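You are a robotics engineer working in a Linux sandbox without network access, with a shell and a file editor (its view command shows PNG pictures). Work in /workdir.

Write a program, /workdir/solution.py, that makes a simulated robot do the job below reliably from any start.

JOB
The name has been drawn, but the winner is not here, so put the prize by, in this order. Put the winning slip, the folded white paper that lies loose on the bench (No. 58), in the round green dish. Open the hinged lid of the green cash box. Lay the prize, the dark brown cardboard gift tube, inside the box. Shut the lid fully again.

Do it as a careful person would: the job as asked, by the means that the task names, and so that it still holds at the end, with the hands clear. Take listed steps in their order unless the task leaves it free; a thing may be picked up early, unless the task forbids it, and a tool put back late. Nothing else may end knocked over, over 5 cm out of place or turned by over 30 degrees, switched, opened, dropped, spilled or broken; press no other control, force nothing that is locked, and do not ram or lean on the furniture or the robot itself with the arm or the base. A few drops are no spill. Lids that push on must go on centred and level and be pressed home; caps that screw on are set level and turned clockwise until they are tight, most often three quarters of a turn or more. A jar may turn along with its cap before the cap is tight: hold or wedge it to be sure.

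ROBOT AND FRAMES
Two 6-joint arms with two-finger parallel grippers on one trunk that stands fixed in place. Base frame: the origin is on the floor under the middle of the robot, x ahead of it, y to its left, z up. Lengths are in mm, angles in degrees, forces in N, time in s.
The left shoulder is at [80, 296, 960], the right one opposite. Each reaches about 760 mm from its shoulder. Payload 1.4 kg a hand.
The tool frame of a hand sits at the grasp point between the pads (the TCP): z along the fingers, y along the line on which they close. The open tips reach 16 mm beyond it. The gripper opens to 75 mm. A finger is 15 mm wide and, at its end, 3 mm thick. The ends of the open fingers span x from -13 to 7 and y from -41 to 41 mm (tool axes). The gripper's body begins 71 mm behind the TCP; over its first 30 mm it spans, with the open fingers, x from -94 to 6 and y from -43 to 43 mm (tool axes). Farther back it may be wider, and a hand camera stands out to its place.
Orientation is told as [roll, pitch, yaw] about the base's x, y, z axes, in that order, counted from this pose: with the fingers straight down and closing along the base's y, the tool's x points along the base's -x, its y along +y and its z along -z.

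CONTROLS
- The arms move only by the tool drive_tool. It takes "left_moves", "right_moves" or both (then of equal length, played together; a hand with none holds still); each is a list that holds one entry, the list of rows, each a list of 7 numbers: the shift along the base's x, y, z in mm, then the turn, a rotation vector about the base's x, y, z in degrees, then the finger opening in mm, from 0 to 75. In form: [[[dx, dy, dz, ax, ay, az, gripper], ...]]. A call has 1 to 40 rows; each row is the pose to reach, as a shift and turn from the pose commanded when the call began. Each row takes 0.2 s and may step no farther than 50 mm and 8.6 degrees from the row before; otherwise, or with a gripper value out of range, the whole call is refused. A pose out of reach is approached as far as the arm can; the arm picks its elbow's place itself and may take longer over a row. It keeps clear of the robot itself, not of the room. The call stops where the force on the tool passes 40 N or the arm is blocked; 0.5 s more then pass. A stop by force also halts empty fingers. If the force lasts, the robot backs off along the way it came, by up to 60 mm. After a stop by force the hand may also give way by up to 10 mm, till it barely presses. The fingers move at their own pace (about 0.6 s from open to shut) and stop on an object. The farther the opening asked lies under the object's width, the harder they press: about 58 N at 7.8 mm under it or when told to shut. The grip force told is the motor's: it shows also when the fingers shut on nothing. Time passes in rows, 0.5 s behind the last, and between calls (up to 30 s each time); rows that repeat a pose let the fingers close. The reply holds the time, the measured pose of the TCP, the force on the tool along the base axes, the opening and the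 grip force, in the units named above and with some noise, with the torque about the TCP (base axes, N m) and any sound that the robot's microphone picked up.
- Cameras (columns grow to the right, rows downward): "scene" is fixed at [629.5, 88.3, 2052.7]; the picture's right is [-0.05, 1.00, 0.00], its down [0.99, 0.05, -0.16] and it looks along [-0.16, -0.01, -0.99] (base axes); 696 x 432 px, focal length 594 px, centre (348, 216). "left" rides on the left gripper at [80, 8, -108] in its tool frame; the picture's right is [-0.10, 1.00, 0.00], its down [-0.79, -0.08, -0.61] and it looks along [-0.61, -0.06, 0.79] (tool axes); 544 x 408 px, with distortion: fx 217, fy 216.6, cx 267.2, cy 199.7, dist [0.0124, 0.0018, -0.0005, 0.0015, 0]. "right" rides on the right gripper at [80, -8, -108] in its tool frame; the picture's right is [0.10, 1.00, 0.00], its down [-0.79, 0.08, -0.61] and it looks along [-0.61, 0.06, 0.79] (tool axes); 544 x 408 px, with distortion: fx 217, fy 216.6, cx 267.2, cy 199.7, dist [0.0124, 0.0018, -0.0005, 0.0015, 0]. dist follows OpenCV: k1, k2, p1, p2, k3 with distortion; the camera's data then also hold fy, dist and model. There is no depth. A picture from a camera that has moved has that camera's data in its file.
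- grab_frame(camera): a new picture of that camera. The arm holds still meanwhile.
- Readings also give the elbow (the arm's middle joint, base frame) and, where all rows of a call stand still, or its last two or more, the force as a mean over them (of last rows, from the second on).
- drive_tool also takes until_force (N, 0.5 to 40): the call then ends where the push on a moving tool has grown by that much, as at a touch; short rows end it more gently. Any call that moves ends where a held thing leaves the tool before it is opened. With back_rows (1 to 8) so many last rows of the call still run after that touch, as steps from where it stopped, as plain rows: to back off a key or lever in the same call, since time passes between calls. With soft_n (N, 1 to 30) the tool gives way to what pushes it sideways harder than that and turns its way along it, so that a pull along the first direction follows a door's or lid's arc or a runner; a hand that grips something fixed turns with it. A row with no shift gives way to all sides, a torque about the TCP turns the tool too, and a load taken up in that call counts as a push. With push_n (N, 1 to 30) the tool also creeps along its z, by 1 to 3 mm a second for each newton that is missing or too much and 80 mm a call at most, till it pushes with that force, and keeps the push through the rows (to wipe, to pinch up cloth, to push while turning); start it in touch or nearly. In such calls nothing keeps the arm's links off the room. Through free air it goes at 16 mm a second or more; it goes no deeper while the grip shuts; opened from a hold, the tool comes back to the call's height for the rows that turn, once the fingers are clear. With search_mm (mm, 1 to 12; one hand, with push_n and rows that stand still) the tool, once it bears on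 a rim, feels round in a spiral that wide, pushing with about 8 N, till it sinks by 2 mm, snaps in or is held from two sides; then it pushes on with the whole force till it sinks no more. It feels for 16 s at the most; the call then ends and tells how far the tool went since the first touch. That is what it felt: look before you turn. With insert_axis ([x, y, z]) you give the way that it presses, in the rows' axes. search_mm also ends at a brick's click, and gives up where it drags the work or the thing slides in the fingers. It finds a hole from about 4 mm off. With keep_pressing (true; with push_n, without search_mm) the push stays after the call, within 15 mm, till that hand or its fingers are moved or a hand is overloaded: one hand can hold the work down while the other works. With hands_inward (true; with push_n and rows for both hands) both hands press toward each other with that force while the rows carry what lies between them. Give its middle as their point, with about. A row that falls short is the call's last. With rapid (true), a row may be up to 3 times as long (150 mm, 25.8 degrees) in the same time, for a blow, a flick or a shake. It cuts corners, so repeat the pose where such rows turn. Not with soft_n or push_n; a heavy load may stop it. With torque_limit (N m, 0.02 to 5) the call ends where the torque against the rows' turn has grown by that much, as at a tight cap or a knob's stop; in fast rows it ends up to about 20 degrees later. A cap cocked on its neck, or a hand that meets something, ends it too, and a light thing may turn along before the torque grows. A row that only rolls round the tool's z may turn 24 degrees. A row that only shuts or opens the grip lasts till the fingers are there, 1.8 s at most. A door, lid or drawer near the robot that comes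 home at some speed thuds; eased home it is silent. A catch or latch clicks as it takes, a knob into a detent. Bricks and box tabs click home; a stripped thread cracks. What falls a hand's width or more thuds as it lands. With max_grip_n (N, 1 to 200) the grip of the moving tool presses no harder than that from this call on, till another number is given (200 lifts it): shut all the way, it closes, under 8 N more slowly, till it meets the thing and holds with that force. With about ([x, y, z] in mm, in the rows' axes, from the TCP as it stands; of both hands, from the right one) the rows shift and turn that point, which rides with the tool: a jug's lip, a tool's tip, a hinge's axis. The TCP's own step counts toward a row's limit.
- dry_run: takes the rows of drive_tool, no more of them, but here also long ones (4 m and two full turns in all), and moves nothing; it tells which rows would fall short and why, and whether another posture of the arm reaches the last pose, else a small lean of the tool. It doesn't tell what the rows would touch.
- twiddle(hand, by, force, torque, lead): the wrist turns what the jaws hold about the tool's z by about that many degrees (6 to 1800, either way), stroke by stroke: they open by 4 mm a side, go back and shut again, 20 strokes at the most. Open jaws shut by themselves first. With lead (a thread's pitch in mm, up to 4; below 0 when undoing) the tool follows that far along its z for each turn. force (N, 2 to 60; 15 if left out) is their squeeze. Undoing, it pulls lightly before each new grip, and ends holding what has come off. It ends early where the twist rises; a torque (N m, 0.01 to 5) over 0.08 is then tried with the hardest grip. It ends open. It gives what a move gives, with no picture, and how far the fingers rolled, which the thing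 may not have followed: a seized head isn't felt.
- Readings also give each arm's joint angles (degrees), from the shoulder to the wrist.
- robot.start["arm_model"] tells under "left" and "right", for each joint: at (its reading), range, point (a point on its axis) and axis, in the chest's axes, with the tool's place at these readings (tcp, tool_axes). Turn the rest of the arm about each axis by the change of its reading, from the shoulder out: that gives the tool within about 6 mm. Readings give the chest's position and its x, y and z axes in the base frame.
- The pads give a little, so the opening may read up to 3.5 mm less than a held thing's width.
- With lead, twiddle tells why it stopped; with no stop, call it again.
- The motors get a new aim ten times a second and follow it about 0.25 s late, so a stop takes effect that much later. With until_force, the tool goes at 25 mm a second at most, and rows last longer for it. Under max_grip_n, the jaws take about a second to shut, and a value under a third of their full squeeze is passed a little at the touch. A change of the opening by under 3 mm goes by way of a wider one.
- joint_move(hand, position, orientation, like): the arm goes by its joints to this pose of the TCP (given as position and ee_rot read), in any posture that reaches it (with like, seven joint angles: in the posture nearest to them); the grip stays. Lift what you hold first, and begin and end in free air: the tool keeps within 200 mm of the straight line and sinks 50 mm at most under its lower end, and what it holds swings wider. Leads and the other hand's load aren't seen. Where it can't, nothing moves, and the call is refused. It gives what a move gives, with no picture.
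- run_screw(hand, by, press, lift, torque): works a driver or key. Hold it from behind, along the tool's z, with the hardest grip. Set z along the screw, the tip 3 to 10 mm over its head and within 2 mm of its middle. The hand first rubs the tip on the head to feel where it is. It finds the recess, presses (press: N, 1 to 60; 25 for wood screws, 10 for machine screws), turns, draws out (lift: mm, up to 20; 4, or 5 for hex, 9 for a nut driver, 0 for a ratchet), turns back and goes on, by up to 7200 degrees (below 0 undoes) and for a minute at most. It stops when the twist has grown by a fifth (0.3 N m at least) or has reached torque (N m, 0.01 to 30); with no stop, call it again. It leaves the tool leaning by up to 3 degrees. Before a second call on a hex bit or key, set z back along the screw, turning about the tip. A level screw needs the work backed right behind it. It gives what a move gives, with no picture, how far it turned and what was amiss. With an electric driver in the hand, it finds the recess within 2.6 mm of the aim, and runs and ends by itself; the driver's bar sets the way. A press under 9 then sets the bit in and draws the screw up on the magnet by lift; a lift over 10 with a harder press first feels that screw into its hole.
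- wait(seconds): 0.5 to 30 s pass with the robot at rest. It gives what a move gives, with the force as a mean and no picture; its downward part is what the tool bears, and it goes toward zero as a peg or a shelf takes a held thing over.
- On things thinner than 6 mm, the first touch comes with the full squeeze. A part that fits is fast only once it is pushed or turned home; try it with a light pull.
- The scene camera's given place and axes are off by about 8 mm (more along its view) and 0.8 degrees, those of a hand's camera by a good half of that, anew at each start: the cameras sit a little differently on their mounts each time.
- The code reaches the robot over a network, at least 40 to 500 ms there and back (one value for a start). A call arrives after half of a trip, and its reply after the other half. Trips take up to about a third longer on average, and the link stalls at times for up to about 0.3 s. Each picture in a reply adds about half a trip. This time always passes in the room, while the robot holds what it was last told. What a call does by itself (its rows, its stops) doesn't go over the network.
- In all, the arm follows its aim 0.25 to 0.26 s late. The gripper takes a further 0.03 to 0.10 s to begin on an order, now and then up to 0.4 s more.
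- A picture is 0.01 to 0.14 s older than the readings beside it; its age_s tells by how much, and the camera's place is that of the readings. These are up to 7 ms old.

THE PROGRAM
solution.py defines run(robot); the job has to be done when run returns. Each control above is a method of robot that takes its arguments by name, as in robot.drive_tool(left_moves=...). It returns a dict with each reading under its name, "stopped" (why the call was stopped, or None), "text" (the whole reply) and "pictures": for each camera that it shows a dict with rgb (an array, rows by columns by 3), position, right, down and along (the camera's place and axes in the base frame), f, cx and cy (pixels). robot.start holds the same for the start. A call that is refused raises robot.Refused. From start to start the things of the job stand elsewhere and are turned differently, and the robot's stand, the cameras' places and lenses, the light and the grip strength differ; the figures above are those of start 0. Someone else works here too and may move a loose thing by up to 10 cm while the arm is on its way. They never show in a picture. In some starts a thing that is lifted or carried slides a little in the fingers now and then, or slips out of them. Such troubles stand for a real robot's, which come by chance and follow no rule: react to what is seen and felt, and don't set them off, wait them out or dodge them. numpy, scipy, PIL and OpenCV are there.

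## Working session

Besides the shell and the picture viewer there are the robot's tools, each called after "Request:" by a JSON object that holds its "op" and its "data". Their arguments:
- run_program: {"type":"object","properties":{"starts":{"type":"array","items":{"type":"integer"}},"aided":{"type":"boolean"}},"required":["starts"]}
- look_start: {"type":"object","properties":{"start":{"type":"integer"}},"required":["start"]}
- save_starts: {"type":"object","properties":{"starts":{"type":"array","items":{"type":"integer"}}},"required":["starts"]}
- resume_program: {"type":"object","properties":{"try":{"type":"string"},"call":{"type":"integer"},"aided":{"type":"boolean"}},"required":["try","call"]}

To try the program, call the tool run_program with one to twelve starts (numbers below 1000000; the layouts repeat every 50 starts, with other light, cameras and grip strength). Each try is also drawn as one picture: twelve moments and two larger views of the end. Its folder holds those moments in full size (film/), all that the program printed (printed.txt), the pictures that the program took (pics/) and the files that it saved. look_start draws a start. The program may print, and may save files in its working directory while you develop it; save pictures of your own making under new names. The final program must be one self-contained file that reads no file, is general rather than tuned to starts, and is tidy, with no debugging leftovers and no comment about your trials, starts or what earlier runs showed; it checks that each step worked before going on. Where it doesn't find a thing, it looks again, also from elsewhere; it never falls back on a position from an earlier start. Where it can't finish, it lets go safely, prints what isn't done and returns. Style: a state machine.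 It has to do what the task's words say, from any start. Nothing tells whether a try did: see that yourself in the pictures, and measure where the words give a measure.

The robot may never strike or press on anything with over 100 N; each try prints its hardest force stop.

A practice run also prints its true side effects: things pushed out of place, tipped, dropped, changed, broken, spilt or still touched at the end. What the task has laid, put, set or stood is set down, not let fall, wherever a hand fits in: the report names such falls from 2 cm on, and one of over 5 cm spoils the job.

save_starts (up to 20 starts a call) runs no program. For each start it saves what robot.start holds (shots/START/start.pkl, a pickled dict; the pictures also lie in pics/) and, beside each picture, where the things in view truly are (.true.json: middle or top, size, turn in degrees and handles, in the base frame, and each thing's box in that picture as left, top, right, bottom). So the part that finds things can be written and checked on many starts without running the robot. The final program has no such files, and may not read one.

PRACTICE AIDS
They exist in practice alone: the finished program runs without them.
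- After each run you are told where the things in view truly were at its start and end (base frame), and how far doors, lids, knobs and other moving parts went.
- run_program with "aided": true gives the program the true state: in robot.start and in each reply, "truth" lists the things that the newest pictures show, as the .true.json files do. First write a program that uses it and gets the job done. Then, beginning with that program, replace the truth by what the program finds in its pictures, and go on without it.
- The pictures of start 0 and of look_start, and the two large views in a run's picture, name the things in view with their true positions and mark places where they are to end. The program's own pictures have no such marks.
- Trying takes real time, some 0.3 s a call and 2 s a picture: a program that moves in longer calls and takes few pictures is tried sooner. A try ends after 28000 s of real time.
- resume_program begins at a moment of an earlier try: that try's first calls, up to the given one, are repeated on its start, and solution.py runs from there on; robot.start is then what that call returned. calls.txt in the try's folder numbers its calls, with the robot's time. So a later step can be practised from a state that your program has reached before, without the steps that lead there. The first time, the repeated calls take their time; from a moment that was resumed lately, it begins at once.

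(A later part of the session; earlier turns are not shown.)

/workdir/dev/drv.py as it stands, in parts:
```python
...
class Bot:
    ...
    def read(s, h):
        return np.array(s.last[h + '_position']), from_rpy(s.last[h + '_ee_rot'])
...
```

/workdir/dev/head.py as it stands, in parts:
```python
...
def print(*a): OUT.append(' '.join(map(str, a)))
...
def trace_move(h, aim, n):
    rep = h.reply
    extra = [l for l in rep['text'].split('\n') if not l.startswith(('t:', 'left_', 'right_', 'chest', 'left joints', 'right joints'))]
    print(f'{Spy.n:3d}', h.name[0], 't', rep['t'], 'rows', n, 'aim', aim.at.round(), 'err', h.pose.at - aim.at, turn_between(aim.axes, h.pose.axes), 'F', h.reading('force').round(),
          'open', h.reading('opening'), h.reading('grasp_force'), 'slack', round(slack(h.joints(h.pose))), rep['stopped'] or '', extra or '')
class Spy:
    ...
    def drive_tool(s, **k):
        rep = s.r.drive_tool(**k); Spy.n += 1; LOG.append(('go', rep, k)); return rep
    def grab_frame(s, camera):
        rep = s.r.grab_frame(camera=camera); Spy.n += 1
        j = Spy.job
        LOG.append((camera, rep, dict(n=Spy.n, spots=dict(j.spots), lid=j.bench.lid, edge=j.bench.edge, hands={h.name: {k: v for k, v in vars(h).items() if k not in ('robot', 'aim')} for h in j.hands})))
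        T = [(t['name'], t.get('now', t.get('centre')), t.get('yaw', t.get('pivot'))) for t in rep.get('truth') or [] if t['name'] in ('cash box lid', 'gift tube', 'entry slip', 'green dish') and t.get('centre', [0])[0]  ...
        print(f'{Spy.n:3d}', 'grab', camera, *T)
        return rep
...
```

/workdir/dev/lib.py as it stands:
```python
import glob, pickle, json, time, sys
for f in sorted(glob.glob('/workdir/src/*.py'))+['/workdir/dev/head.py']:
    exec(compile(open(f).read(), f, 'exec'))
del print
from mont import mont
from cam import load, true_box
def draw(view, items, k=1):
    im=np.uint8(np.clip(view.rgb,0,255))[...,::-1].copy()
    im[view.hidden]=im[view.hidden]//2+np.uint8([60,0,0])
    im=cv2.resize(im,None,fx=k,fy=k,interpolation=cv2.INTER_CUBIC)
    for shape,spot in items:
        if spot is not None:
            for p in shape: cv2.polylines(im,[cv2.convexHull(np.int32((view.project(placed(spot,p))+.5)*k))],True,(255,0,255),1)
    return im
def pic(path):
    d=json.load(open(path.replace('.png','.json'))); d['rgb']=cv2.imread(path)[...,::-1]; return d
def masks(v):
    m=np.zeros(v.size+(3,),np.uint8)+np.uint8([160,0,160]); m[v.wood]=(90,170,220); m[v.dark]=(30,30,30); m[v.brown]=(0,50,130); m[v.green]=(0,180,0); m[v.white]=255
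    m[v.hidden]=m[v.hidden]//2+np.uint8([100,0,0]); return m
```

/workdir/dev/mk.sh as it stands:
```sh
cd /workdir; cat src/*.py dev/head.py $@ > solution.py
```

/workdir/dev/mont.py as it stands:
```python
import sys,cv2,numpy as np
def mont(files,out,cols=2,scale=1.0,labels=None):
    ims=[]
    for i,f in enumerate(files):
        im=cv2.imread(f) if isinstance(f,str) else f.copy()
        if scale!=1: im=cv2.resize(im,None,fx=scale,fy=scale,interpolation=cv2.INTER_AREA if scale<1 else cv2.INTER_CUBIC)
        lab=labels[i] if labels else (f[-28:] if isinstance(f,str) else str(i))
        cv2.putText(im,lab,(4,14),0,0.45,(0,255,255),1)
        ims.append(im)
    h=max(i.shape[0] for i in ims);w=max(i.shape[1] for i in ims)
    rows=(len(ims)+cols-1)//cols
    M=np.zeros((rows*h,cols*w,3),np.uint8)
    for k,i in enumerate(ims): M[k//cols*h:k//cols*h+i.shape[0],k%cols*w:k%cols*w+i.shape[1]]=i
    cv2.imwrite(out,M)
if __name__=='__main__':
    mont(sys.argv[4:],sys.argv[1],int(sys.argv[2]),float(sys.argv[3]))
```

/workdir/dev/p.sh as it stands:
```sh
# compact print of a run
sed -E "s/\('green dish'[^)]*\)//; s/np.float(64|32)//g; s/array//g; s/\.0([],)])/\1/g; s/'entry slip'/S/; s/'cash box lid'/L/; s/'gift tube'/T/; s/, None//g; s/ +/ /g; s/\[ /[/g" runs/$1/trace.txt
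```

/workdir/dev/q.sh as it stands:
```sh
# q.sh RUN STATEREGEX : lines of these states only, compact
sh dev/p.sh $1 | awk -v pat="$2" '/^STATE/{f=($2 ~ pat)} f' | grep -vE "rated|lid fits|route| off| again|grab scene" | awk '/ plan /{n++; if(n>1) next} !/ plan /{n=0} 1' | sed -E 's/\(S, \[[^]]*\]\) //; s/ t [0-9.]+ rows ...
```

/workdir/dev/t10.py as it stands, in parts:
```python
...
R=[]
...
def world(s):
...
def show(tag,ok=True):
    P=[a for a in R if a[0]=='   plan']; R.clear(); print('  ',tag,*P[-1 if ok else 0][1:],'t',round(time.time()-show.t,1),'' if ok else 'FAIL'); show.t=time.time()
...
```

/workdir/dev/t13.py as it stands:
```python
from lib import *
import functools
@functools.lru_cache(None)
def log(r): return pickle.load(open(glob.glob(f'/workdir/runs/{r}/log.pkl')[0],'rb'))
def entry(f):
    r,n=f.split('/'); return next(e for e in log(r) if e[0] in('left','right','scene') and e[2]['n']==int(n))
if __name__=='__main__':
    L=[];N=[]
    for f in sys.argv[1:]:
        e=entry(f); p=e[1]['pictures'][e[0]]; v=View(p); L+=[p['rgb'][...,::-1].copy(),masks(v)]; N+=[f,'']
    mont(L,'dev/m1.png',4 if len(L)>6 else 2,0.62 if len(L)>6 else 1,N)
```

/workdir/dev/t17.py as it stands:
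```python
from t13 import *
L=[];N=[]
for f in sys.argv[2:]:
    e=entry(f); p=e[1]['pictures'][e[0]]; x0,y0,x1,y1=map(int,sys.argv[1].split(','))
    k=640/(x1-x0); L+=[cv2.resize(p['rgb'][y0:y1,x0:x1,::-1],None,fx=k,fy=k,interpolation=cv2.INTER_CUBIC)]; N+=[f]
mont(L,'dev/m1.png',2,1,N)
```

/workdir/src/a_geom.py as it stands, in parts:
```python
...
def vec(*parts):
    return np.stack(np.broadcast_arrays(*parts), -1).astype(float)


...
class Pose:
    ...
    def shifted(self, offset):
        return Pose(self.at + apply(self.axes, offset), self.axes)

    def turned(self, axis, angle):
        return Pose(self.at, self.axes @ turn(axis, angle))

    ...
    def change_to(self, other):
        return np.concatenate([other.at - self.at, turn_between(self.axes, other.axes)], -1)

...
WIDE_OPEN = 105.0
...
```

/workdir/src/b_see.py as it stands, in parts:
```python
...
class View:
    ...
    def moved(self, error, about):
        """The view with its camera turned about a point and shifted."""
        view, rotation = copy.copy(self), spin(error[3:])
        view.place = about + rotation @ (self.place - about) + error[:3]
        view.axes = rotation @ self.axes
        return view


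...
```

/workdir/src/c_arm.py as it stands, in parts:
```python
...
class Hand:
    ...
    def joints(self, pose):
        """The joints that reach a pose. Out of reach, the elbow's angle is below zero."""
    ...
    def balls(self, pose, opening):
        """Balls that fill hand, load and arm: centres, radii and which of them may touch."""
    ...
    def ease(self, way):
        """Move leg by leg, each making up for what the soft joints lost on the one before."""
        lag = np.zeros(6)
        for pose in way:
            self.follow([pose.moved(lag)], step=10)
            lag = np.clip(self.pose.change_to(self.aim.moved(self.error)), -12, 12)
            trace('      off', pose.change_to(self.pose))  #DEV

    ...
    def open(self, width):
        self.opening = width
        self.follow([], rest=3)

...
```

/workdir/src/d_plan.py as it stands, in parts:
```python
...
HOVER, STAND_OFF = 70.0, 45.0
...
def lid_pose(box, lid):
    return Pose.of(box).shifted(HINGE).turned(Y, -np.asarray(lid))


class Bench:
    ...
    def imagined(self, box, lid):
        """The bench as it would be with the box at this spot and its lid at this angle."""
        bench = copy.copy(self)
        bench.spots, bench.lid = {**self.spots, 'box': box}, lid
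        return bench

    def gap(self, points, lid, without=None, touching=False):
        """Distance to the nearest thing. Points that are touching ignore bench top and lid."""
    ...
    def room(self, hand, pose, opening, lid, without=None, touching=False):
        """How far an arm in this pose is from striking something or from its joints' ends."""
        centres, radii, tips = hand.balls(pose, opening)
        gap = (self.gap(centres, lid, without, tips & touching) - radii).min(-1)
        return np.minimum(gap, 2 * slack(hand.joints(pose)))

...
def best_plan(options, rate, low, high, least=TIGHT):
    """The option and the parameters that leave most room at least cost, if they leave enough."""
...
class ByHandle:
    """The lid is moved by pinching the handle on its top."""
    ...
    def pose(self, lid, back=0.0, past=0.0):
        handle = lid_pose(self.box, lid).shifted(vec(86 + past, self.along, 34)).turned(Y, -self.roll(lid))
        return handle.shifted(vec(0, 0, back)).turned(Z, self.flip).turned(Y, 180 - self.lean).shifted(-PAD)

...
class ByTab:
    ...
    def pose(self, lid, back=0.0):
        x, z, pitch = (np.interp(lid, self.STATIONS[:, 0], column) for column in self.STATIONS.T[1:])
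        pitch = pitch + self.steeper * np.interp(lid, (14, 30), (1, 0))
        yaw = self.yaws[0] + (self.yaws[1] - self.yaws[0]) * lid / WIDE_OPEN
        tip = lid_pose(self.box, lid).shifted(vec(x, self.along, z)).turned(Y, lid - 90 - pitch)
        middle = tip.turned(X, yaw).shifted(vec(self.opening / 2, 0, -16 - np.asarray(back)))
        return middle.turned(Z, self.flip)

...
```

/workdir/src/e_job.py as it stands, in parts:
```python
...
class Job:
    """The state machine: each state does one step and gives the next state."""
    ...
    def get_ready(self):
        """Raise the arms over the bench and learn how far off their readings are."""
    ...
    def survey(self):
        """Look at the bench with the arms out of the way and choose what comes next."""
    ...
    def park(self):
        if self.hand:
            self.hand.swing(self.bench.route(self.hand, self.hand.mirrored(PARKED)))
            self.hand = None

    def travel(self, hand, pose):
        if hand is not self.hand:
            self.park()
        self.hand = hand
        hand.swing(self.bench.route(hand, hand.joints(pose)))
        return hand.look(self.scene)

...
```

```bash
cd /workdir && cat > dev/t19.py <<'EOF'
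from t10 import *
ByHandle.low, ByHandle.high = (-30,-35,-12,-14),(30,80,12,14)
def plan_handle(bench,hands):
    lids = np.array([0, 0, 14, 40, 66, 85, WIDE_OPEN, WIDE_OPEN]); backs = np.array([STAND_OFF, 0, 0, 0, 0, 0, 0, STAND_OFF])
    def rate(hand, kind, *parameters):
        track = kind(bench.spots['box'], *parameters)
        return bench.room(hand, track.pose(lids, backs), kind.opening, lids, touching=True), track.cost
    return best_plan(product(hands, [ByHandle], (90, -90)), rate, ByHandle.low, ByHandle.high, 8)
for s in [8,9,13,16,17,18,19,24,26,27,28,33,42,44,46,32][int(sys.argv[1])::2]:
    B,H,T=world(s); del B.spots['slip']
    for pull in (0,40,80,120):
        show.t=time.time(); print(s,B.spots['box'],pull,end='')
        p=plan_handle(B.imagined(B.spots['box']-pull*X,0),H); show('',p)
        if p and s not in(17,27,46): break
EOF
cat > dev/par.sh <<'EOF'
(OMP_NUM_THREADS=1 python $1 0 > /tmp/a & OMP_NUM_THREADS=1 python $1 1 > /tmp/b; wait); sort -s -n /tmp/a /tmp/b | tr -s ' ' | tr -d "',"
EOF
sh dev/par.sh dev/t19.py; for r in 010_start2 010_start17 009_start39; do echo $r; sh dev/p.sh $r | grep -A1 -E "grab (left|right)" | grep -v "^--" | sed -E 's/ \(.*//' | tr '\n' ' ' | sed -E 's/ ([0-9]+ grab)/\n\1/g' | cut -c1-90; echo; done
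```

```text
8 [542. 171. -2.] 0 [right ByHandle 90] [-30. 75. 1. 0.] 8.4 9.9 t 4.6 
9 [605. 68. 80.] 0 [right ByHandle -90] [25. 63. 12. -5.] 7.4 9.2 t 4.7 
13 [533. 43. -31.] 0 [right ByHandle 90] [ 6. 45. 11. -14.] 12.3 14.1 t 5.1 
16 [559. 260. -3.] 0 [right ByHandle 90] [-30. 80. 12. -0.] -44.0 -41.8 t 4.9 FAIL
16 [559. 260. -3.] 40 [right ByHandle 90] [-30. 80. 6. 0.] 3.1 4.8 t 4.7 FAIL
16 [559. 260. -3.] 80 [right ByHandle 90] [-30. 74. 0. 0.] 9.3 10.7 t 4.5 
17 [668. 212. -5.] 0 [right ByHandle 90] [-30. 80. 12. -0.] -99.3 -97.1 t 4.8 FAIL
17 [668. 212. -5.] 40 [right ByHandle 90] [-30. 80. 12. -0.] -66.6 -64.4 t 4.9 FAIL
17 [668. 212. -5.] 80 [right ByHandle 90] [-30. 80. 12. 0.] -36.6 -34.4 t 4.8 FAIL
17 [668. 212. -5.] 120 [right ByHandle 90] [-30. 79. 2. 2.] 5.4 7.0 t 5.0 FAIL
18 [527. 172. -1.] 0 [right ByHandle 90] [-30. 73. 0. -0.] 9.7 11.2 t 5.2 
19 [542. 171. -5.] 0 [right ByHandle 90] [-30. 72. 0. 0.] 10.2 11.7 t 4.8 
24 [604. 74. 81.] 0 [left ByHandle -90] [30. 65. 1. -7.] 11.5 13.0 t 5.1 
26 [528. 188. -18.] 0 [right ByHandle 90] [-21. 69. -0. -0.] 12.7 13.9 t 5.1 
27 [673. -75. -5.] 0 [right ByHandle 90] [ 0. 80. 12. 0.] -48.2 -46.6 t 5.3 FAIL
27 [673. -75. -5.] 40 [right ByHandle 90] [-16. 76. 12. -1.] 2.8 4.6 t 5.0 FAIL
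27 [673. -75. -5.] 80 [right ByHandle 90] [-11. 60. 12. -14.] 10.4 12.5 t 5.1 
27 [673. -75. -5.] 120 [left ByHandle -90] [24. 67. 12. -4.] 7.5 9.4 t 5.2 
28 [574. 132. 81.] 0 [left ByHandle -90] [13. 59. -0. -9.] 12.8 14.0 t 4.7 
32 [622. 137. 79.] 0 [left ByHandle -90] [ 10. 53. 1. -10.] 13.0 14.1 t 4.4 
33 [672. 59. 76.] 0 [left ByHandle -90] [30. 70. -1. -3.] 10.8 12.2 t 4.9 
42 [620. 246. 104.] 0 [left ByHandle -90] [30. 68. -3. -7.] 9.7 11.3 t 5.1 
44 [487. 178. -37.] 0 [right ByHandle 90] [-10. 80. 1. 0.] -3.2 -2.0 t 4.5 FAIL
44 [487. 178. -37.] 40 [left ByHandle 90] [ 30. 5. 12. -12.] -9.8 -7.5 t 4.7 FAIL
44 [487. 178. -37.] 80 [right ByHandle 90] [ 0. 80. -0. -14.] -27.9 -26.1 t 4.6 FAIL
44 [487. 178. -37.] 120 [right ByHandle 90] [ 23. 78. 0. -14.] -28.5 -26.3 t 4.6 FAIL
46 [602. 158. -12.] 0 [right ByHandle 90] [-30. 79. 1. 0.] 5.7 7.3 t 4.7 FAIL
46 [602. 158. -12.] 40 [right ByHandle 90] [-30. 70. 0. 0.] 11.6 13.0 t 4.6 
46 [602. 158. -12.] 80 [right ByHandle 90] [-21. 68. -0. 0.] 12.8 14.0 t 4.7 
46 [602. 158. -12.] 120 [right ByHandle 90] [-19. 80. 1. 4.] 3.9 5.3 t 4.7 FAIL
010_start2

3 grab left  match [-12.3 12.8 1.6 0.6 -3.3 -0.4] agreement 0.96 7752 
7 grab right  match [-10.1 9.2 -9.1 -3.2 3.4 1.7] agreement 0.9 5165 
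11 grab right  match [-9.9 9.4 -10.5 -4.4 2.3 2. ] agreement 0.96 9755 
18 grab right  match [-12.6 10.9 -12.4 -3.4 3.3 1.8] agreement 0.95 8489 
25 grab right  match [-12.2 10.1 -12.4 -3.4 3.4 1.7] agreement 0.93 8810 
29 grab left  match [-13.5 14. 3.2 0.9 -3. -0.1] agreement 0.92 2975 
42 grab left  match [-14. 18.6 0.4 1.6 -2.7 -0.2] agreement 0.97 12811 
49 grab left  match [-13.7 12.7 0.9 1. -2.4 -0.7] agreement 0.91 6958 
57 grab left  match [-13.3 13.2 1.2 1.1 -2.6 -0.4] agreement 0.84 3278 
61 grab left  match [-21.7 12.3 5.2 1.2 -2.8 1.4] agreement 0.93 9309 

010_start17

3 grab left  match [-7.8 12.8 -2.1 1.8 -0.5 -0.5] agreement 0.96 9444 
7 grab right  match [-8.4 16.8 -1.9 -0.9 -2.3 1.6] agreement 0.89 7441 
11 grab right  match [-9.7 18.7 -2.7 -0.5 -2.4 1.6] agreement 0.96 11460 
18 grab right  match [-9.9 19.6 -1.9 -0.7 -2.5 1.8] agreement 0.88 8860 
25 grab right  match [-9.4 18.5 -2.1 -0.6 -2.5 1.7] agreement 0.89 9322 
29 grab left  match [-9.7 10.7 -2.6 1.5 -0.5 -0.2] agreement 0.9 8753 
44 grab left  match [-9.4 11. -2.7 1.5 -0.6 -0.3] agreement 0.84 7004 
59 grab left  match [-9.3 10.7 -1. 1.7 -0.3 -0.8] agreement 0.92 14520 
72 grab right 
73 grab scene 
86 grab right 
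87 grab scene
100 grab right
101 grab scene
114 grab right
115 grab scene
128 grab right  match [-11. 18.8 -2.1 -0.7 -2.9 0.8] agreement 0.97 1959
141 grab left  match [-9.5 10.2 -0.8 1.7 -0.9 -1.2] agreement 0.86 6220
154 grab left  match [-9.6 12. -1.8 0.9 0.7 -1. ] agreement 0.96 20467
161 grab left  match [-8.9 12.3 -1.5 1.8 -0.9 -0.9] agreement 0.91 5101
169 grab left  match [-8.9 11.9 -1.6 1.8 -0.9 -0.9] agreement 0.93 4828 

009_start39

2 grab left  match [0.8 -16.5 -2.4 0.5 -0.8 -0.1] agreement 0.96 8348 
6 grab right  match [-7.7 -11. -3.8 1.6 0.9 0.2] agreement 0.95 6252 
10 grab right  match [-5.5 -14.8 -3.5 1.5 1.1 -0.2] agreement 0.95 13109 
16 grab right  match [-5.7 -14.3 -3.1 1.5 1.1 -0.1] agreement 0.96 13050 
18 grab right  match [-7.6 -13. -3.6 2. 0.7 -0.1] agreement 0.94 12177 
25 grab right  match [-7.8 -12.7 -3.7 2.1 0.8 -0.2] agreement 0.95 12801 
30 grab left  match [-2.5 -16.2 -2.5 0.5 -0.7 0.1] agreement 0.96 6034 
42 grab left  match [0.9 -17.7 -1.4 0.3 -0.6 0. ] agreement 0.96 11867 
48 grab left  match [0.7 -18.5 -1.8 0.3 -0.5 -0.2] agreement 0.98 11441 
50 grab left  match [-1.7 -16.3 -3. 0.7 -0.8 -0. ] agreement 0.95 2639 
58 grab left  match [-2.1 -16.4 -2.7 0.7 -0.9 0.1] agreement 0.95 3090 
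62 grab left  match [1.3 -18. -0.3 -0.3 0. -0.3] agreement 0.86 4619 
```

```bash
cd /workdir && cat > dev/x2.py <<'EOF'
TIP = np.array([1.0, 0.0, 15.0])
class ByFlank:
    opening = 0
    low, high = (5, -55, -180, 0), (55, 55, 180, 40)
    def __init__(self, box, side, pitch, yaw, roll, twist):
        self.box, self.side, self.pitch, self.yaw, self.roll, self.twist = box, side, pitch, yaw, roll, twist
        self.cost = 0.001 * ((pitch - 20) ** 2 + yaw ** 2) + 0.01 * abs(twist - 20)
    def pose(self, lid, back=0.0):
        point = lid_pose(self.box, lid).shifted(vec(120, self.side * (124 + np.asarray(back)), 10))
        facing = point.turned(Y, lid - self.twist * lid / WIDE_OPEN).turned(Z, self.yaw - 90 * self.side)
        return facing.turned(Y, 90 + self.pitch).turned(Z, self.roll).shifted(-TIP)
def plan_flanks(bench, hands):
    lids = np.array([0, 0, 14, 40, 66, 85, WIDE_OPEN, WIDE_OPEN]); backs = np.array([STAND_OFF, 0, 0, 0, 0, 0, 0, STAND_OFF])
    box = bench.spots['box']
    def rate(hand, *parameters):
        track = ByFlank(box, *parameters)
        return bench.room(hand, track.pose(lids, backs), 0, lids, touching=True), track.cost
    out = []
    for hand in hands:
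        p = best_plan([(hand, hand.side * np.sign(np.cos(np.radians(box[2]))))], rate, ByFlank.low, ByFlank.high)
        out.append(p and ByFlank(box, *p[1:]))
    return out
def both(self, ways, **options):
    moves = {}
    for h, way in zip(self.hands, ways):
        P = [p.moved(-h.error) for p in way]; P += P[-1:]
        moves[h.name + '_moves'] = [[[*h.aim.change_to(p).tolist(), 0.0] for p in P]]; h.aim = P[-1]
    rep = self.robot.drive_tool(**moves, **options)
    for h in self.hands: h.reply = rep; trace_move(h, h.aim.moved(h.error), len(P))
def xrun(self):
    self.get_ready(); self.survey()
    for squeeze in (22, 35):
        T = plan_flanks(self.bench, self.hands)
        for h, t in zip(self.hands, T):
            h.opening = 0; self.hand = None; self.travel(h, t.pose(0.0, STAND_OFF)); h.ease(t.pose(0.0, [25, 10]))
        lag = [h.pose.change_to(h.aim.moved(h.error)) * [0, 0, 1, 0, 0, 0] for h in self.hands]
        both(self, [t.pose(0.0, np.linspace(10, -squeeze, 6)).moved(l) for t, l in zip(T, lag)]); self.robot.grab_frame(camera='scene')
        L = [0, 15, 50, 105, 50, -6]
        for a, b in zip(L, L[1:]):
            both(self, [t.pose(np.linspace(a, b, abs(a - b) // 3 + 2), -squeeze) for t in T]); print('want', b); self.robot.grab_frame(camera='scene')
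        both(self, [t.pose(0.0, np.linspace(-squeeze, STAND_OFF, 8)) for t in T])
        for h in self.hands: self.hand = h; self.park()
        self.survey()
Job.run = xrun
EOF
sh dev/mk.sh dev/x2.py; cat > dev/t20.py <<'EOF'
from t10 import *
exec(open('dev/x2.py').read())
for s in [8,13,16,17,18,19,26,27,44,46,0,1,4,5,11,14,30,37,41,49,22,36][int(sys.argv[1])::2]:
    B,H,T=world(s); del B.spots['slip']; R.clear(); plan_flanks(B,H); print(s,B.spots['box'],*[a[2:] for a in R if a[0]=='   plan'])
EOF
sh dev/par.sh dev/t20.py | sed 's/np.float64//g; s/array//g'
```

```text
0 [587. 185. 142.] (([ 7. 55. 109. 0.]) (-110.7) (-107.3)) (([ 7. 55. 109. 0.]) (-110.8) (-107.4)) (([ 37. 1. -90. 20.]) (8.8) (9.0))
1 [ 583. 63. -178.] (([16. 32. 79. 5.]) (7.0) (8.2)) (([ 14. -24. -82. 0.]) (7.3) (8.1))
4 [563. 103. 178.] (([15. 36. 73. 6.]) (6.4) (7.8)) (([ 20. -21. -82. 2.]) (7.7) (8.3))
5 [616. 159. 175.] (([ 6. 46. 50. 0.]) (-0.5) (2.1)) (([ 6. 46. 51. 0.]) (-0.6) (1.9)) (([ 7. -23. -82. 0.]) (6.8) (7.8))
8 [542. 171. -2.] (([ 32. 33. -100. 20.]) (7.6) (8.8)) (([ 34. -13. 96. 20.]) (8.6) (8.9))
11 [571. 86. 159.] (([ 6. 46. 78. 0.]) (-1.4) (1.1)) (([ 6. 46. 78. 0.]) (-1.5) (1.0)) (([ 27. -9. -86. 17.]) (8.5) (8.6))
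13 [533. 43. -31.] (([ 20. 55. -97. 15.]) (5.1) (8.2)) (([40. 0. 90. 20.]) (8.8) (9.2))
14 [ 518. 228. -177.] (([ 20. 48. -99. 0.]) (5.8) (8.3)) (([ 13. -17. -84. 0.]) (7.5) (8.0))
16 [559. 260. -3.] (([ 24. 46. -100. 18.]) (6.4) (8.5)) (([ 38. -15. -82. 20.]) (8.5) (9.1))
17 [668. 212. -5.] (([25. 53. 30. 19.]) (3.8) (6.6)) (([ 19. -16. -84. 17.]) (8.0) (8.3))
18 [527. 172. -1.] (([ 34. 30. -100. 20.]) (7.8) (8.9)) (([ 33. -11. 95. 20.]) (8.6) (8.9))
19 [542. 171. -5.] (([ 27. 36. -100. 20.]) (7.3) (8.6)) (([35. -9. 94. 20.]) (8.7) (9.0))
22 [577. 116. 28.] (([ 40. 1. -91. 20.]) (8.8) (9.2)) (([ 12. -35. -79. 19.]) (6.6) (8.0))
26 [528. 188. -18.] (([ 27. 53. -100. 20.]) (5.7) (8.6)) (([40. 1. 90. 20.]) (8.8) (9.2))
27 [673. -75. -5.] (([25. 30. 77. 19.]) (7.5) (8.4)) (([ 36. -27. -62. 23.]) (7.5) (8.5))
30 [ 494. 53. -179.] (([ 21. 28. -98. 0.]) (7.4) (8.4)) (([ 22. -26. -80. 15.]) (7.7) (8.4))
36 [563. 173. 36.] (([ 40. 1. -90. 20.]) (8.8) (9.2)) (([ 6. -43. -57. 16.]) (1.4) (3.5))
37 [569. 88. 179.] (([14. 35. 77. 6.]) (6.6) (8.0)) (([ 19. -22. -82. 1.]) (7.6) (8.3))
41 [540. 35. 177.] (([16. 33. 79. 12.]) (6.9) (8.1)) (([ 23. -25. -80. 11.]) (7.7) (8.5))
44 [487. 178. -37.] (([ 48. 55. 148. 30.]) (-37.9) (-34.0)) (([ 48. 55. 148. 32.]) (-38.0) (-34.0)) (([ 41. 1. -90. 20.]) (8.8) (9.2))
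46 [602. 158. -12.] (([ 20. 51. -99. 20.]) (5.7) (8.3)) (([ 32. -11. 95. 20.]) (8.6) (8.8))
49 [588. 180. 166.] (([ 8. 49. 74. 0.]) (-5.0) (-2.3)) (([ 8. 49. 75. 0.]) (-5.2) (-2.4)) (([ 20. -9. -86. 0.]) (8.0) (8.3))
```

Request:
{"op": "resume_program", "data": {"try": "010_start16", "call": 45, "aided": true}}

```text
start 16: the program ran to its end; ended at 248 s after 66 calls; force stops 0; side effects: none; picture: runs/013_start16/film.png
truly, at the start (base frame, mm): entry slip middle [482.0, -80.0, 918.0], its own corners [[458.0, -85.0, 910.0], [470.0, -90.0, 939.0], [479.0, -65.0, 939.0], [467.0, -61.0, 910.0]], 61% lying open; green dish middle [576.0, -132.0, 922.0], turned -88.0 degrees; cash box lid middle [561.0, 260.0, 986.0], turned to -0.0 degrees (shut 0.0, open 105.0); gift tube middle [421.0, 204.0, 930.0], turned 96.0 degrees; cash box middle [559.0, 260.0, 936.0], turned 87.0 degrees; narrow sheath middle [555.0, -354.0, 919.0], turned -99.0 degrees; yellow note middle [646.0, -324.0, 919.0], its own corners [[611.0, -278.0, 910.0], [620.0, -377.0, 910.0], [681.0, -372.0, 910.0], [672.0, -272.0, 910.0]], 94% lying open; yellow note middle [500.0, 550.0, 910.0], its own corners [[454.0, 595.0, 910.0], [472.0, 492.0, 910.0], [547.0, 505.0, 910.0], [528.0, 608.0, 910.0]], 100% lying open; short sheath middle [703.0, -349.0, 918.0], turned 99.0 degrees; yellow note middle [696.0, -176.0, 910.0], its own corners [[668.0, -118.0, 910.0], [650.0, -221.0, 910.0], [724.0, -234.0, 910.0], [743.0, -131.0, 911.0]], 100% lying open; curved sheath middle [524.0, -630.0, 926.0], turned -79.0 degrees
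truly, at the end (base frame, mm): entry slip middle [577.0, -126.0, 924.0], its own corners [[563.0, -102.0, 915.0], [564.0, -136.0, 949.0], [589.0, -129.0, 949.0], [589.0, -101.0, 914.0]], 66% lying open; green dish middle [576.0, -132.0, 922.0], turned -88.0 degrees; cash box lid middle [562.0, 260.0, 986.0], turned to -0.0 degrees (shut 0.0, open 105.0); gift tube middle [487.0, 67.0, 930.0], turned 163.0 degrees; yellow note middle [500.0, 550.0, 910.0], its own corners [[454.0, 595.0, 910.0], [472.0, 492.0, 910.0], [547.0, 505.0, 910.0], [528.0, 608.0, 910.0]], 100% lying open; narrow sheath middle [555.0, -354.0, 919.0], turned -99.0 degrees; curved sheath middle [524.0, -630.0, 926.0], turned -79.0 degrees; yellow note middle [500.0, 700.0, 910.0], its own corners [[484.0, 761.0, 910.0], [446.0, 668.0, 910.0], [517.0, 639.0, 910.0], [554.0, 732.0, 910.0]], 100% lying open; cash box middle [560.0, 260.0, 936.0], turned 88.0 degrees
truly, parts that move: cash box lid turns from 0 (shut) to 105 (open) degrees: -0 at the start, -0 to -0 on the way, -0 at the end
```

```bash
cd /workdir && sh dev/p.sh 013_start16 | grep -vE "rated|lid fits|route| off| again|spots" | sed -E 's/\(S, \[[^]]*\]\) //; s/\(T, .*//; s/ t [0-9.]+ rows/ n/; s/open.*slack/s/' | tail -n +11| cut -c1-150
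```

```text
 plan ['left', (1)] [23.9 46.3 -99.6 16.6] 6.3 8.5
 plan ['right', (-1)] [38.5 -15.5 -81.5 19.7] 8.5 9.1
 12 l n 18 aim [584. 445. 980.] err [-2.8 -0.4 3.7] [0.1 0.2 -0.5] F [-8. -7. -0.] s 2 
 13 grab left (L, -0, [473, 264, 964]) 
 match [-3.1 3.8 -4. -0.2 1.7 1.4] agreement 0.91 10729
 14 l n 3 aim [584. 425. 980.] err [-1.5 1.1 -7.2] [-0.8 0.7 -0.6] F [4. 6. -0.] s 19 
 15 l n 3 aim [585. 409. 987.] err [-2.3 1.4 -7.4] [-1. 0.7 -0.9] F [4. 3. -1.] s 20 
 16 r n 28 aim [598. -33. 1008.] err [-3.5 -1.6 4. ] [-0.3 0.3 -0.5] F [-10. -4. -3.] s 18 
 17 r n 5 aim [577. 86. 983.] err [-0.6 -0.7 5.5] [-0.1 -0.4 -0.7] F [-5. -3. -1.] s 6 
 18 grab right (L, -0, [473, 264, 964]) 
 match [-7.4 6. -3.1 0.3 -0.1 1.3] agreement 0.95 20096
 19 r n 4 aim [578. 106. 983.] err [-0.9 0.2 6. ] [0.6 -0.7 0.1] F [-7. -4. -2.] s 7 
 20 r n 3 aim [579. 121. 978.] err [-1.2 -0.7 6.1] [0.6 -0.4 0.2] F [-13. -9. -2.] s 8 
 21 l n 7 aim [582. 378. 987.] err [1. 21.1 -4.3] [1.6 -0.9 1.9] F [5. 10. 1.] s 23 ['right hand out of reach, approached as far as the arm can: row 6
 21 r n 7 aim [579. 153. 977.] err [2.4 -21.8 7.2] [-0.9 0.4 -1.5] F [-1. -4. 2.] s -12 ['right hand out of reach, approached as far as the arm can: r
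 22 grab scene (L, -0, [473, 264, 964]) 
 23 l n 8 aim [575. 378. 1010.] err [0.4 2.5 -8.1] [0.6 0.5 0.1] F [2. 2. -1.] s 22 
 23 r n 8 aim [572. 153. 1014.] err [5.1 -20.6 -19. ] [-2.2 1.5 -2.2] F [-0. -5. -1.] s -11 
want 15
 24 grab scene (L, -0, [473, 264, 964]) 
 25 l n 14 aim [531. 380. 1067.] err [0.3 -1.8 -7.2] [-0. 1.1 -0.4] F [5. 4. 1.] s 18 
 25 r n 14 aim [528. 155. 1071.] err [0.3 -6.6 -10.3] [-0.4 0.9 -0.2] F [6. 5. 3.] s 8 
want 50
 26 grab scene (L, -0, [473, 264, 964]) 
 27 l n 21 aim [420. 384. 1080.] err [0. -0.3 -5.5] [0. 1.1 -0.2] F [2. 2. -1.] s 7 
 27 r n 21 aim [416. 159. 1085.] err [0.2 -5.8 -6.9] [-0.9 0.7 0.1] F [3. 5. 2.] s 8 
want 105
 28 grab scene (L, -0, [473, 264, 964]) 
 29 l n 21 aim [531. 380. 1067.] err [-5.5 -1.3 0.3] [-0.1 -0.4 -1. ] F [-4. -4. -1.] s 16 
 29 r n 21 aim [528. 155. 1071.] err [-3.5 -7.7 3.5] [0.4 -0.7 -0.1] F [-5. -5. -3.] s 8 
want 50
 30 grab scene (L, -0, [473, 264, 964]) 
 31 l n 21 aim [583. 378. 967.] err [-3.7 0.5 30.7] [-0.9 -3.9 -1.4] F [-2. 0. 6.] s 20 
 31 r n 21 aim [580. 153. 971.] err [1.2 -2.7 31.5] [2.5 -4. 0.1] F [-1. -1. 3.] s -10 
want -6
 32 grab scene (L, -0, [473, 264, 964]) 
 33 l n 9 aim [584. 445. 980.] err [-2.8 -5.4 5.6] [-0.4 -0.7 -0.8] F [-6. -6. -2.] s 10 
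 33 r n 9 aim [577. 86. 983.] err [-2.9 -6.7 -11.7] [-0.9 0.8 -0.5] F [7. 4. 0.] s 5 
 34 l n 18 aim [175. 445. 1040.] err [0.4 0.4 -0.7] [-0.4 -0. -0. ] F [1. 2. 2.] s 10 
 35 r n 28 aim [236. -446. 1054.] err [1.5 -6.9 0.3] [-0.1 -0.1 0.3] F [2. -2. 2.] s 15 
 36 r n 5 aim [171. -435. 1041.] err [1.4 -7.8 0.7] [-0.2 -0.2 0.6] F [1. -1. 2.] s 11 
 37 grab scene (L, -0, [473, 264, 964]) 
 plan ['left', (1)] [27.7 47.1 -99.9 19.8] 6.4 8.7
 plan ['right', (-1)] [37.4 -15.4 -82.1 19.2] 8.5 9.1
 38 l n 19 aim [585. 445. 981.] err [-4.6 -0.4 1.9] [0.7 0.1 -0.3] F [-6. -6. -2.] s 7 
 39 grab left (L, -0, [473, 264, 964]) 
 match [-4.1 4.1 -3.7 -0.4 1.7 1.2] agreement 0.89 10119
 40 l n 4 aim [584. 425. 981.] err [-3. 0.4 -6.2] [-0.7 0.5 -0.9] F [6. 6. 1.] s 18 
 41 l n 3 aim [586. 410. 987.] err [-3.1 -0.5 -8.8] [-0.9 0.7 -0.9] F [3. 4. 0.] s 25 
 42 r n 28 aim [601. -33. 1007.] err [-6. -9.9 1.8] [-0. -0.1 -0.6] F [-10. -3. -3.] s 17 
 43 r n 5 aim [578. 86. 983.] err [-4.9 -11. -0.4] [-0.4 0.2 -0.5] F [-6. -3. -1.] s 5 
 44 grab right (L, -0, [473, 264, 964]) 
 match [-7.6 5.7 -2.9 0.3 -0.1 1.2] agreement 0.95 21047
 45 r n 4 aim [579. 106. 983.] err [-1.7 -8.3 4.1] [0.4 -0.6 0.2] F [-13. -8. -2.] s 6 
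 46 r n 4 aim [581. 129. 979.] err [-1.4 -8.8 5.3] [0.6 -0.7 0.1] F [-5. -4. -2.] s 7 
 47 l n 7 aim [582. 365. 990.] err [3.6 32.5 -2.9] [3.2 -1.9 3.3] F [4. 11. 2.] s 29 ['right hand out of reach, approached as far as the arm can: row 
 47 r n 7 aim [581. 166. 978.] err [3.3 -34.1 8.4] [-1.3 0.8 -2.9] F [-5. -8. 4.] s -9 ['right hand out of reach, approached as far as the arm can: ro
 48 grab scene (L, -0, [474, 263, 964]) 
 49 l n 8 aim [575. 365. 1011.] err [2.5 2.1 -6.9] [1. 0.1 -0.1] F [6. 3. 0.] s 27 
 49 r n 8 aim [574. 166. 1014.] err [8.3 -33.8 -20.7] [-2.6 1.8 -3.7] F [3. -2. -1.] s -10 
want 15
 50 grab scene (L, -0, [474, 263, 964]) 
 51 l n 14 aim [531. 367. 1068.] err [0.2 -2.2 -6.6] [-0.3 1. -0.6] F [4. 3. 2.] s 22 
 51 r n 14 aim [529. 168. 1071.] err [-2.2 -11.1 -11.5] [-0.5 1. -0.2] F [6. 5. 2.] s 8 
want 50
 52 grab scene (L, -0, [474, 264, 964]) 
 53 l n 21 aim [420. 370. 1081.] err [1.5 -1.2 -3.8] [0.2 0.7 -0.8] F [2. 3. 1.] s 11 
 53 r n 21 aim [417. 171. 1085.] err [-1.8 -9.9 -8.8] [-0.3 0.6 0.1] F [6. 7. 3.] s 8 
want 105
 54 grab scene (L, -0, [474, 264, 964]) 
 55 l n 21 aim [531. 367. 1068.] err [-4.6 -0.3 1.1] [-0.1 -0.2 -0.7] F [-4. -3. -1.] s 21 
 55 r n 21 aim [529. 168. 1071.] err [-4.6 -10.7 3.9] [0.4 -0.8 -0.4] F [-6. -4. -3.] s 8 
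want 50
 56 grab scene (L, -0, [474, 264, 964]) 
 57 l n 21 aim [583. 365. 968.] err [-3.2 -0.6 31.1] [-1.5 -3.8 -1.6] F [-6. -1. 4.] s 24 
 57 r n 21 aim [581. 166. 971.] err [3.3 -4.4 31.8] [3.6 -5.2 0.2] F [3. 3. 3.] s -7 
want -6
 58 grab scene (L, -0, [474, 264, 964]) 
 59 l n 9 aim [585. 445. 981.] err [-2.6 -4.9 6.5] [-0.6 -0.7 -1.2] F [-7. -6. -0.] s 5 
 59 r n 9 aim [578. 86. 983.] err [-1.7 -8.9 -7.8] [-0.6 0.5 -0.5] F [6. 4. 1.] s 5 
 60 l n 18 aim [174. 445. 1040.] err [-0.1 0.4 0.5] [-0.2 0.1 0.2] F [-2. 3. 2.] s 10 
 61 r n 28 aim [236. -447. 1053.] err [1.9 -11.4 0.7] [-0.3 -0.3 0.5] F [2. -1. 3.] s 16 
 62 r n 5 aim [171. -435. 1041.] err [0.3 -11.9 0.3] [-0.2 -0.2 0.5] F [2. -3. 4.] s 11 
 63 grab scene (L, -0, [474, 264, 964]) 
 64 l n 21 aim [331. 204. 1064.] err [-0.2 -0.5 1.5] [-0.2 -0.1 0.5] F [3. -0. 4.] s 10 
 65 grab left (L, -0, [474, 264, 964]) 
 match [-6.3 5.3 -3.3 1.1 0.2 1.2] agreement 0.98 7384
 66 l n 21 aim [172. 446. 1041.] err [-1. 0.1 1.1] [0.1 0.3 0. ] F [1. 2. 1.] s 10 
cpu 16.732590433
```

```bash
cd /workdir && grep -m1 "out of reach" runs/013_start16/trace.txt | cut -c130-; python dev/t17.py 0,0,544,408 013_start16/13 013_start16/18 010_start17/86 010_start16/115
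```

```text
nd out of reach, approached as far as the arm can: row 6 (row 6: the arm is stretched; short by 8.0 mm and 0.0 degrees)']
```

View /workdir/dev/m1.png

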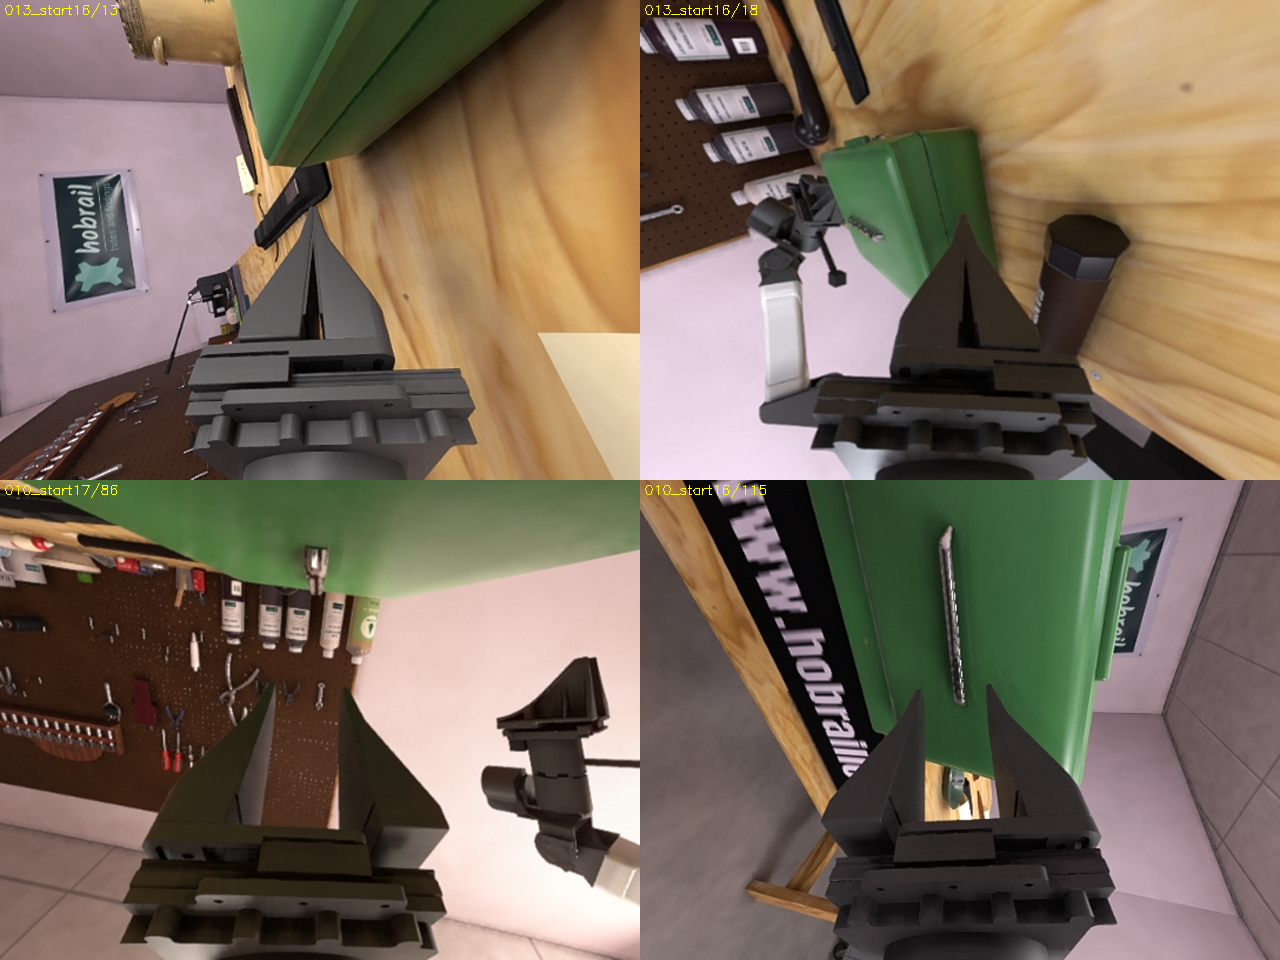

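```bash
cd /workdir && cat > dev/t21.py <<'EOF'
# t21.py RUN CALL lid : room along the rows of a call
from t13 import *
import lib
lib.trace=lambda *a:0
run,n,lid=sys.argv[1],int(sys.argv[2]),float(sys.argv[3]); Lg=log(run); calls=[e for e in Lg if e[0] in('go','left','right','scene')]
class Fake: pass
r=Fake(); r.start=Lg[0][1]; j=Job(r); info=[e for e in calls[:n] if e[0]!='go'][-1][2]; j.spots.update(info['spots']); j.bench.bare[:]=500
name=[k for k in calls[n-1][2] if k.endswith('moves')][0][:-6]; h=j.hands[name=='right']; h.error=info['hands'][name]['error']; h.reply=[e for e in calls[:n-1] if e[0]=='go'][-1][1]
rows=np.array(calls[n-1][2][name+'_moves'][0]); rows=np.vstack([np.r_[np.zeros(6),rows[0,6]],rows]); t=np.arange(0,len(rows)-1,.5); F=np.array([np.interp(t,np.arange(len(rows)),c) for c in rows.T]).T
P=h.pose.moved(F[:,:6]); c,rad,_=h.balls(P,rows[0,6]); g=j.bench.gap(c,lid)-rad
for i in range(len(t)):
    if g[i].min()<45: print(t[i],P.at[i].round(),h.joints(P[i]).round(),g[i].min().round(),g[i].argmin(),'of',len(rad),c[i,g[i].argmin()].round())
EOF
python dev/t21.py 010_start17 96 105 | head -30
```

```text
0.0 [ 309.  215. 1025.] [  68.   61.  108.  -51.   -3. -102.] 14.0 75 of 80 [ 168.   -8. 1039.]
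0.5 [ 325.  210. 1034.] [  66.   61.  107.  -49.   -2. -101.] 19.0 0 of 80 [ 339.  220. 1017.]
1.0 [ 341.  206. 1042.] [  64.   62.  106.  -48.   -1. -100.] 6.0 1 of 80 [ 346.  216. 1063.]
1.5 [ 353.  201. 1049.] [ 62.  62. 105. -47.   0. -99.] -8.0 1 of 80 [ 358.  211. 1070.]
2.0 [ 365.  197. 1056.] [ 61.  63. 104. -46.   1. -98.] -17.0 9 of 80 [ 360.  190. 1077.]
2.5 [ 379.  190. 1064.] [ 59.  63. 103. -45.   2. -97.] -21.0 25 of 80 [ 354.  156. 1085.]
3.0 [ 392.  183. 1072.] [ 57.  64. 102. -44.   3. -96.] -24.0 41 of 80 [ 351.  128. 1092.]
3.5 [ 405.  176. 1080.] [ 56.  64. 101. -43.   4. -95.] -24.0 43 of 80 [ 350.  129. 1097.]
4.0 [ 417.  168. 1087.] [ 54.  65. 100. -42.   4. -95.] -25.0 45 of 80 [ 348.  130. 1102.]
4.5 [ 429.  160. 1093.] [ 52.  65.  99. -41.   5. -94.] -25.0 47 of 80 [ 345.  131. 1106.]
5.0 [ 441.  152. 1099.] [ 51.  66.  98. -40.   6. -93.] -24.0 49 of 80 [ 343.  132. 1111.]
5.5 [ 451.  143. 1104.] [ 49.  67.  98. -39.   7. -92.] -22.0 48 of 80 [ 363.  129. 1059.]
6.0 [ 461.  134. 1109.] [ 47.  67.  97. -38.   8. -91.] -10.0 61 of 80 [ 354.  109. 1060.]
6.5 [ 472.  122. 1114.] [ 46.  68.  97. -37.   8. -90.] -2.0 61 of 80 [ 364.   99. 1066.]
7.0 [ 484.  110. 1118.] [ 44.  69.  96. -35.   9. -89.] 8.0 61 of 80 [ 374.   89. 1072.]
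7.5 [ 493.   98. 1119.] [ 42.  69.  96. -33.  10. -88.] 21.0 61 of 80 [ 382.   79. 1076.]
8.0 [ 502.   86. 1121.] [ 40.  70.  96. -32.  11. -87.] 34.0 61 of 80 [ 390.   69. 1080.]
16.0 [ 497. -114. 1002.] [ 22.  88. 109.   5.   9. -68.] 44.0 0 of 80 [ 497. -109.  979.]
16.5 [ 489. -126.  997.] [ 21.  89. 110.   8.   8. -66.] 40.0 0 of 80 [ 490. -121.  974.]
17.0 [ 482. -138.  992.] [ 21.  90. 111.  10.   7. -65.] 37.0 0 of 80 [ 482. -133.  969.]
17.5 [ 476. -150.  991.] [ 20.  92. 112.  12.   6. -63.] 39.0 2 of 80 [ 474. -139.  970.]
18.0 [ 470. -162.  989.] [ 19.  93. 112.  15.   6. -62.] 42.0 2 of 80 [ 467. -150.  969.]
```

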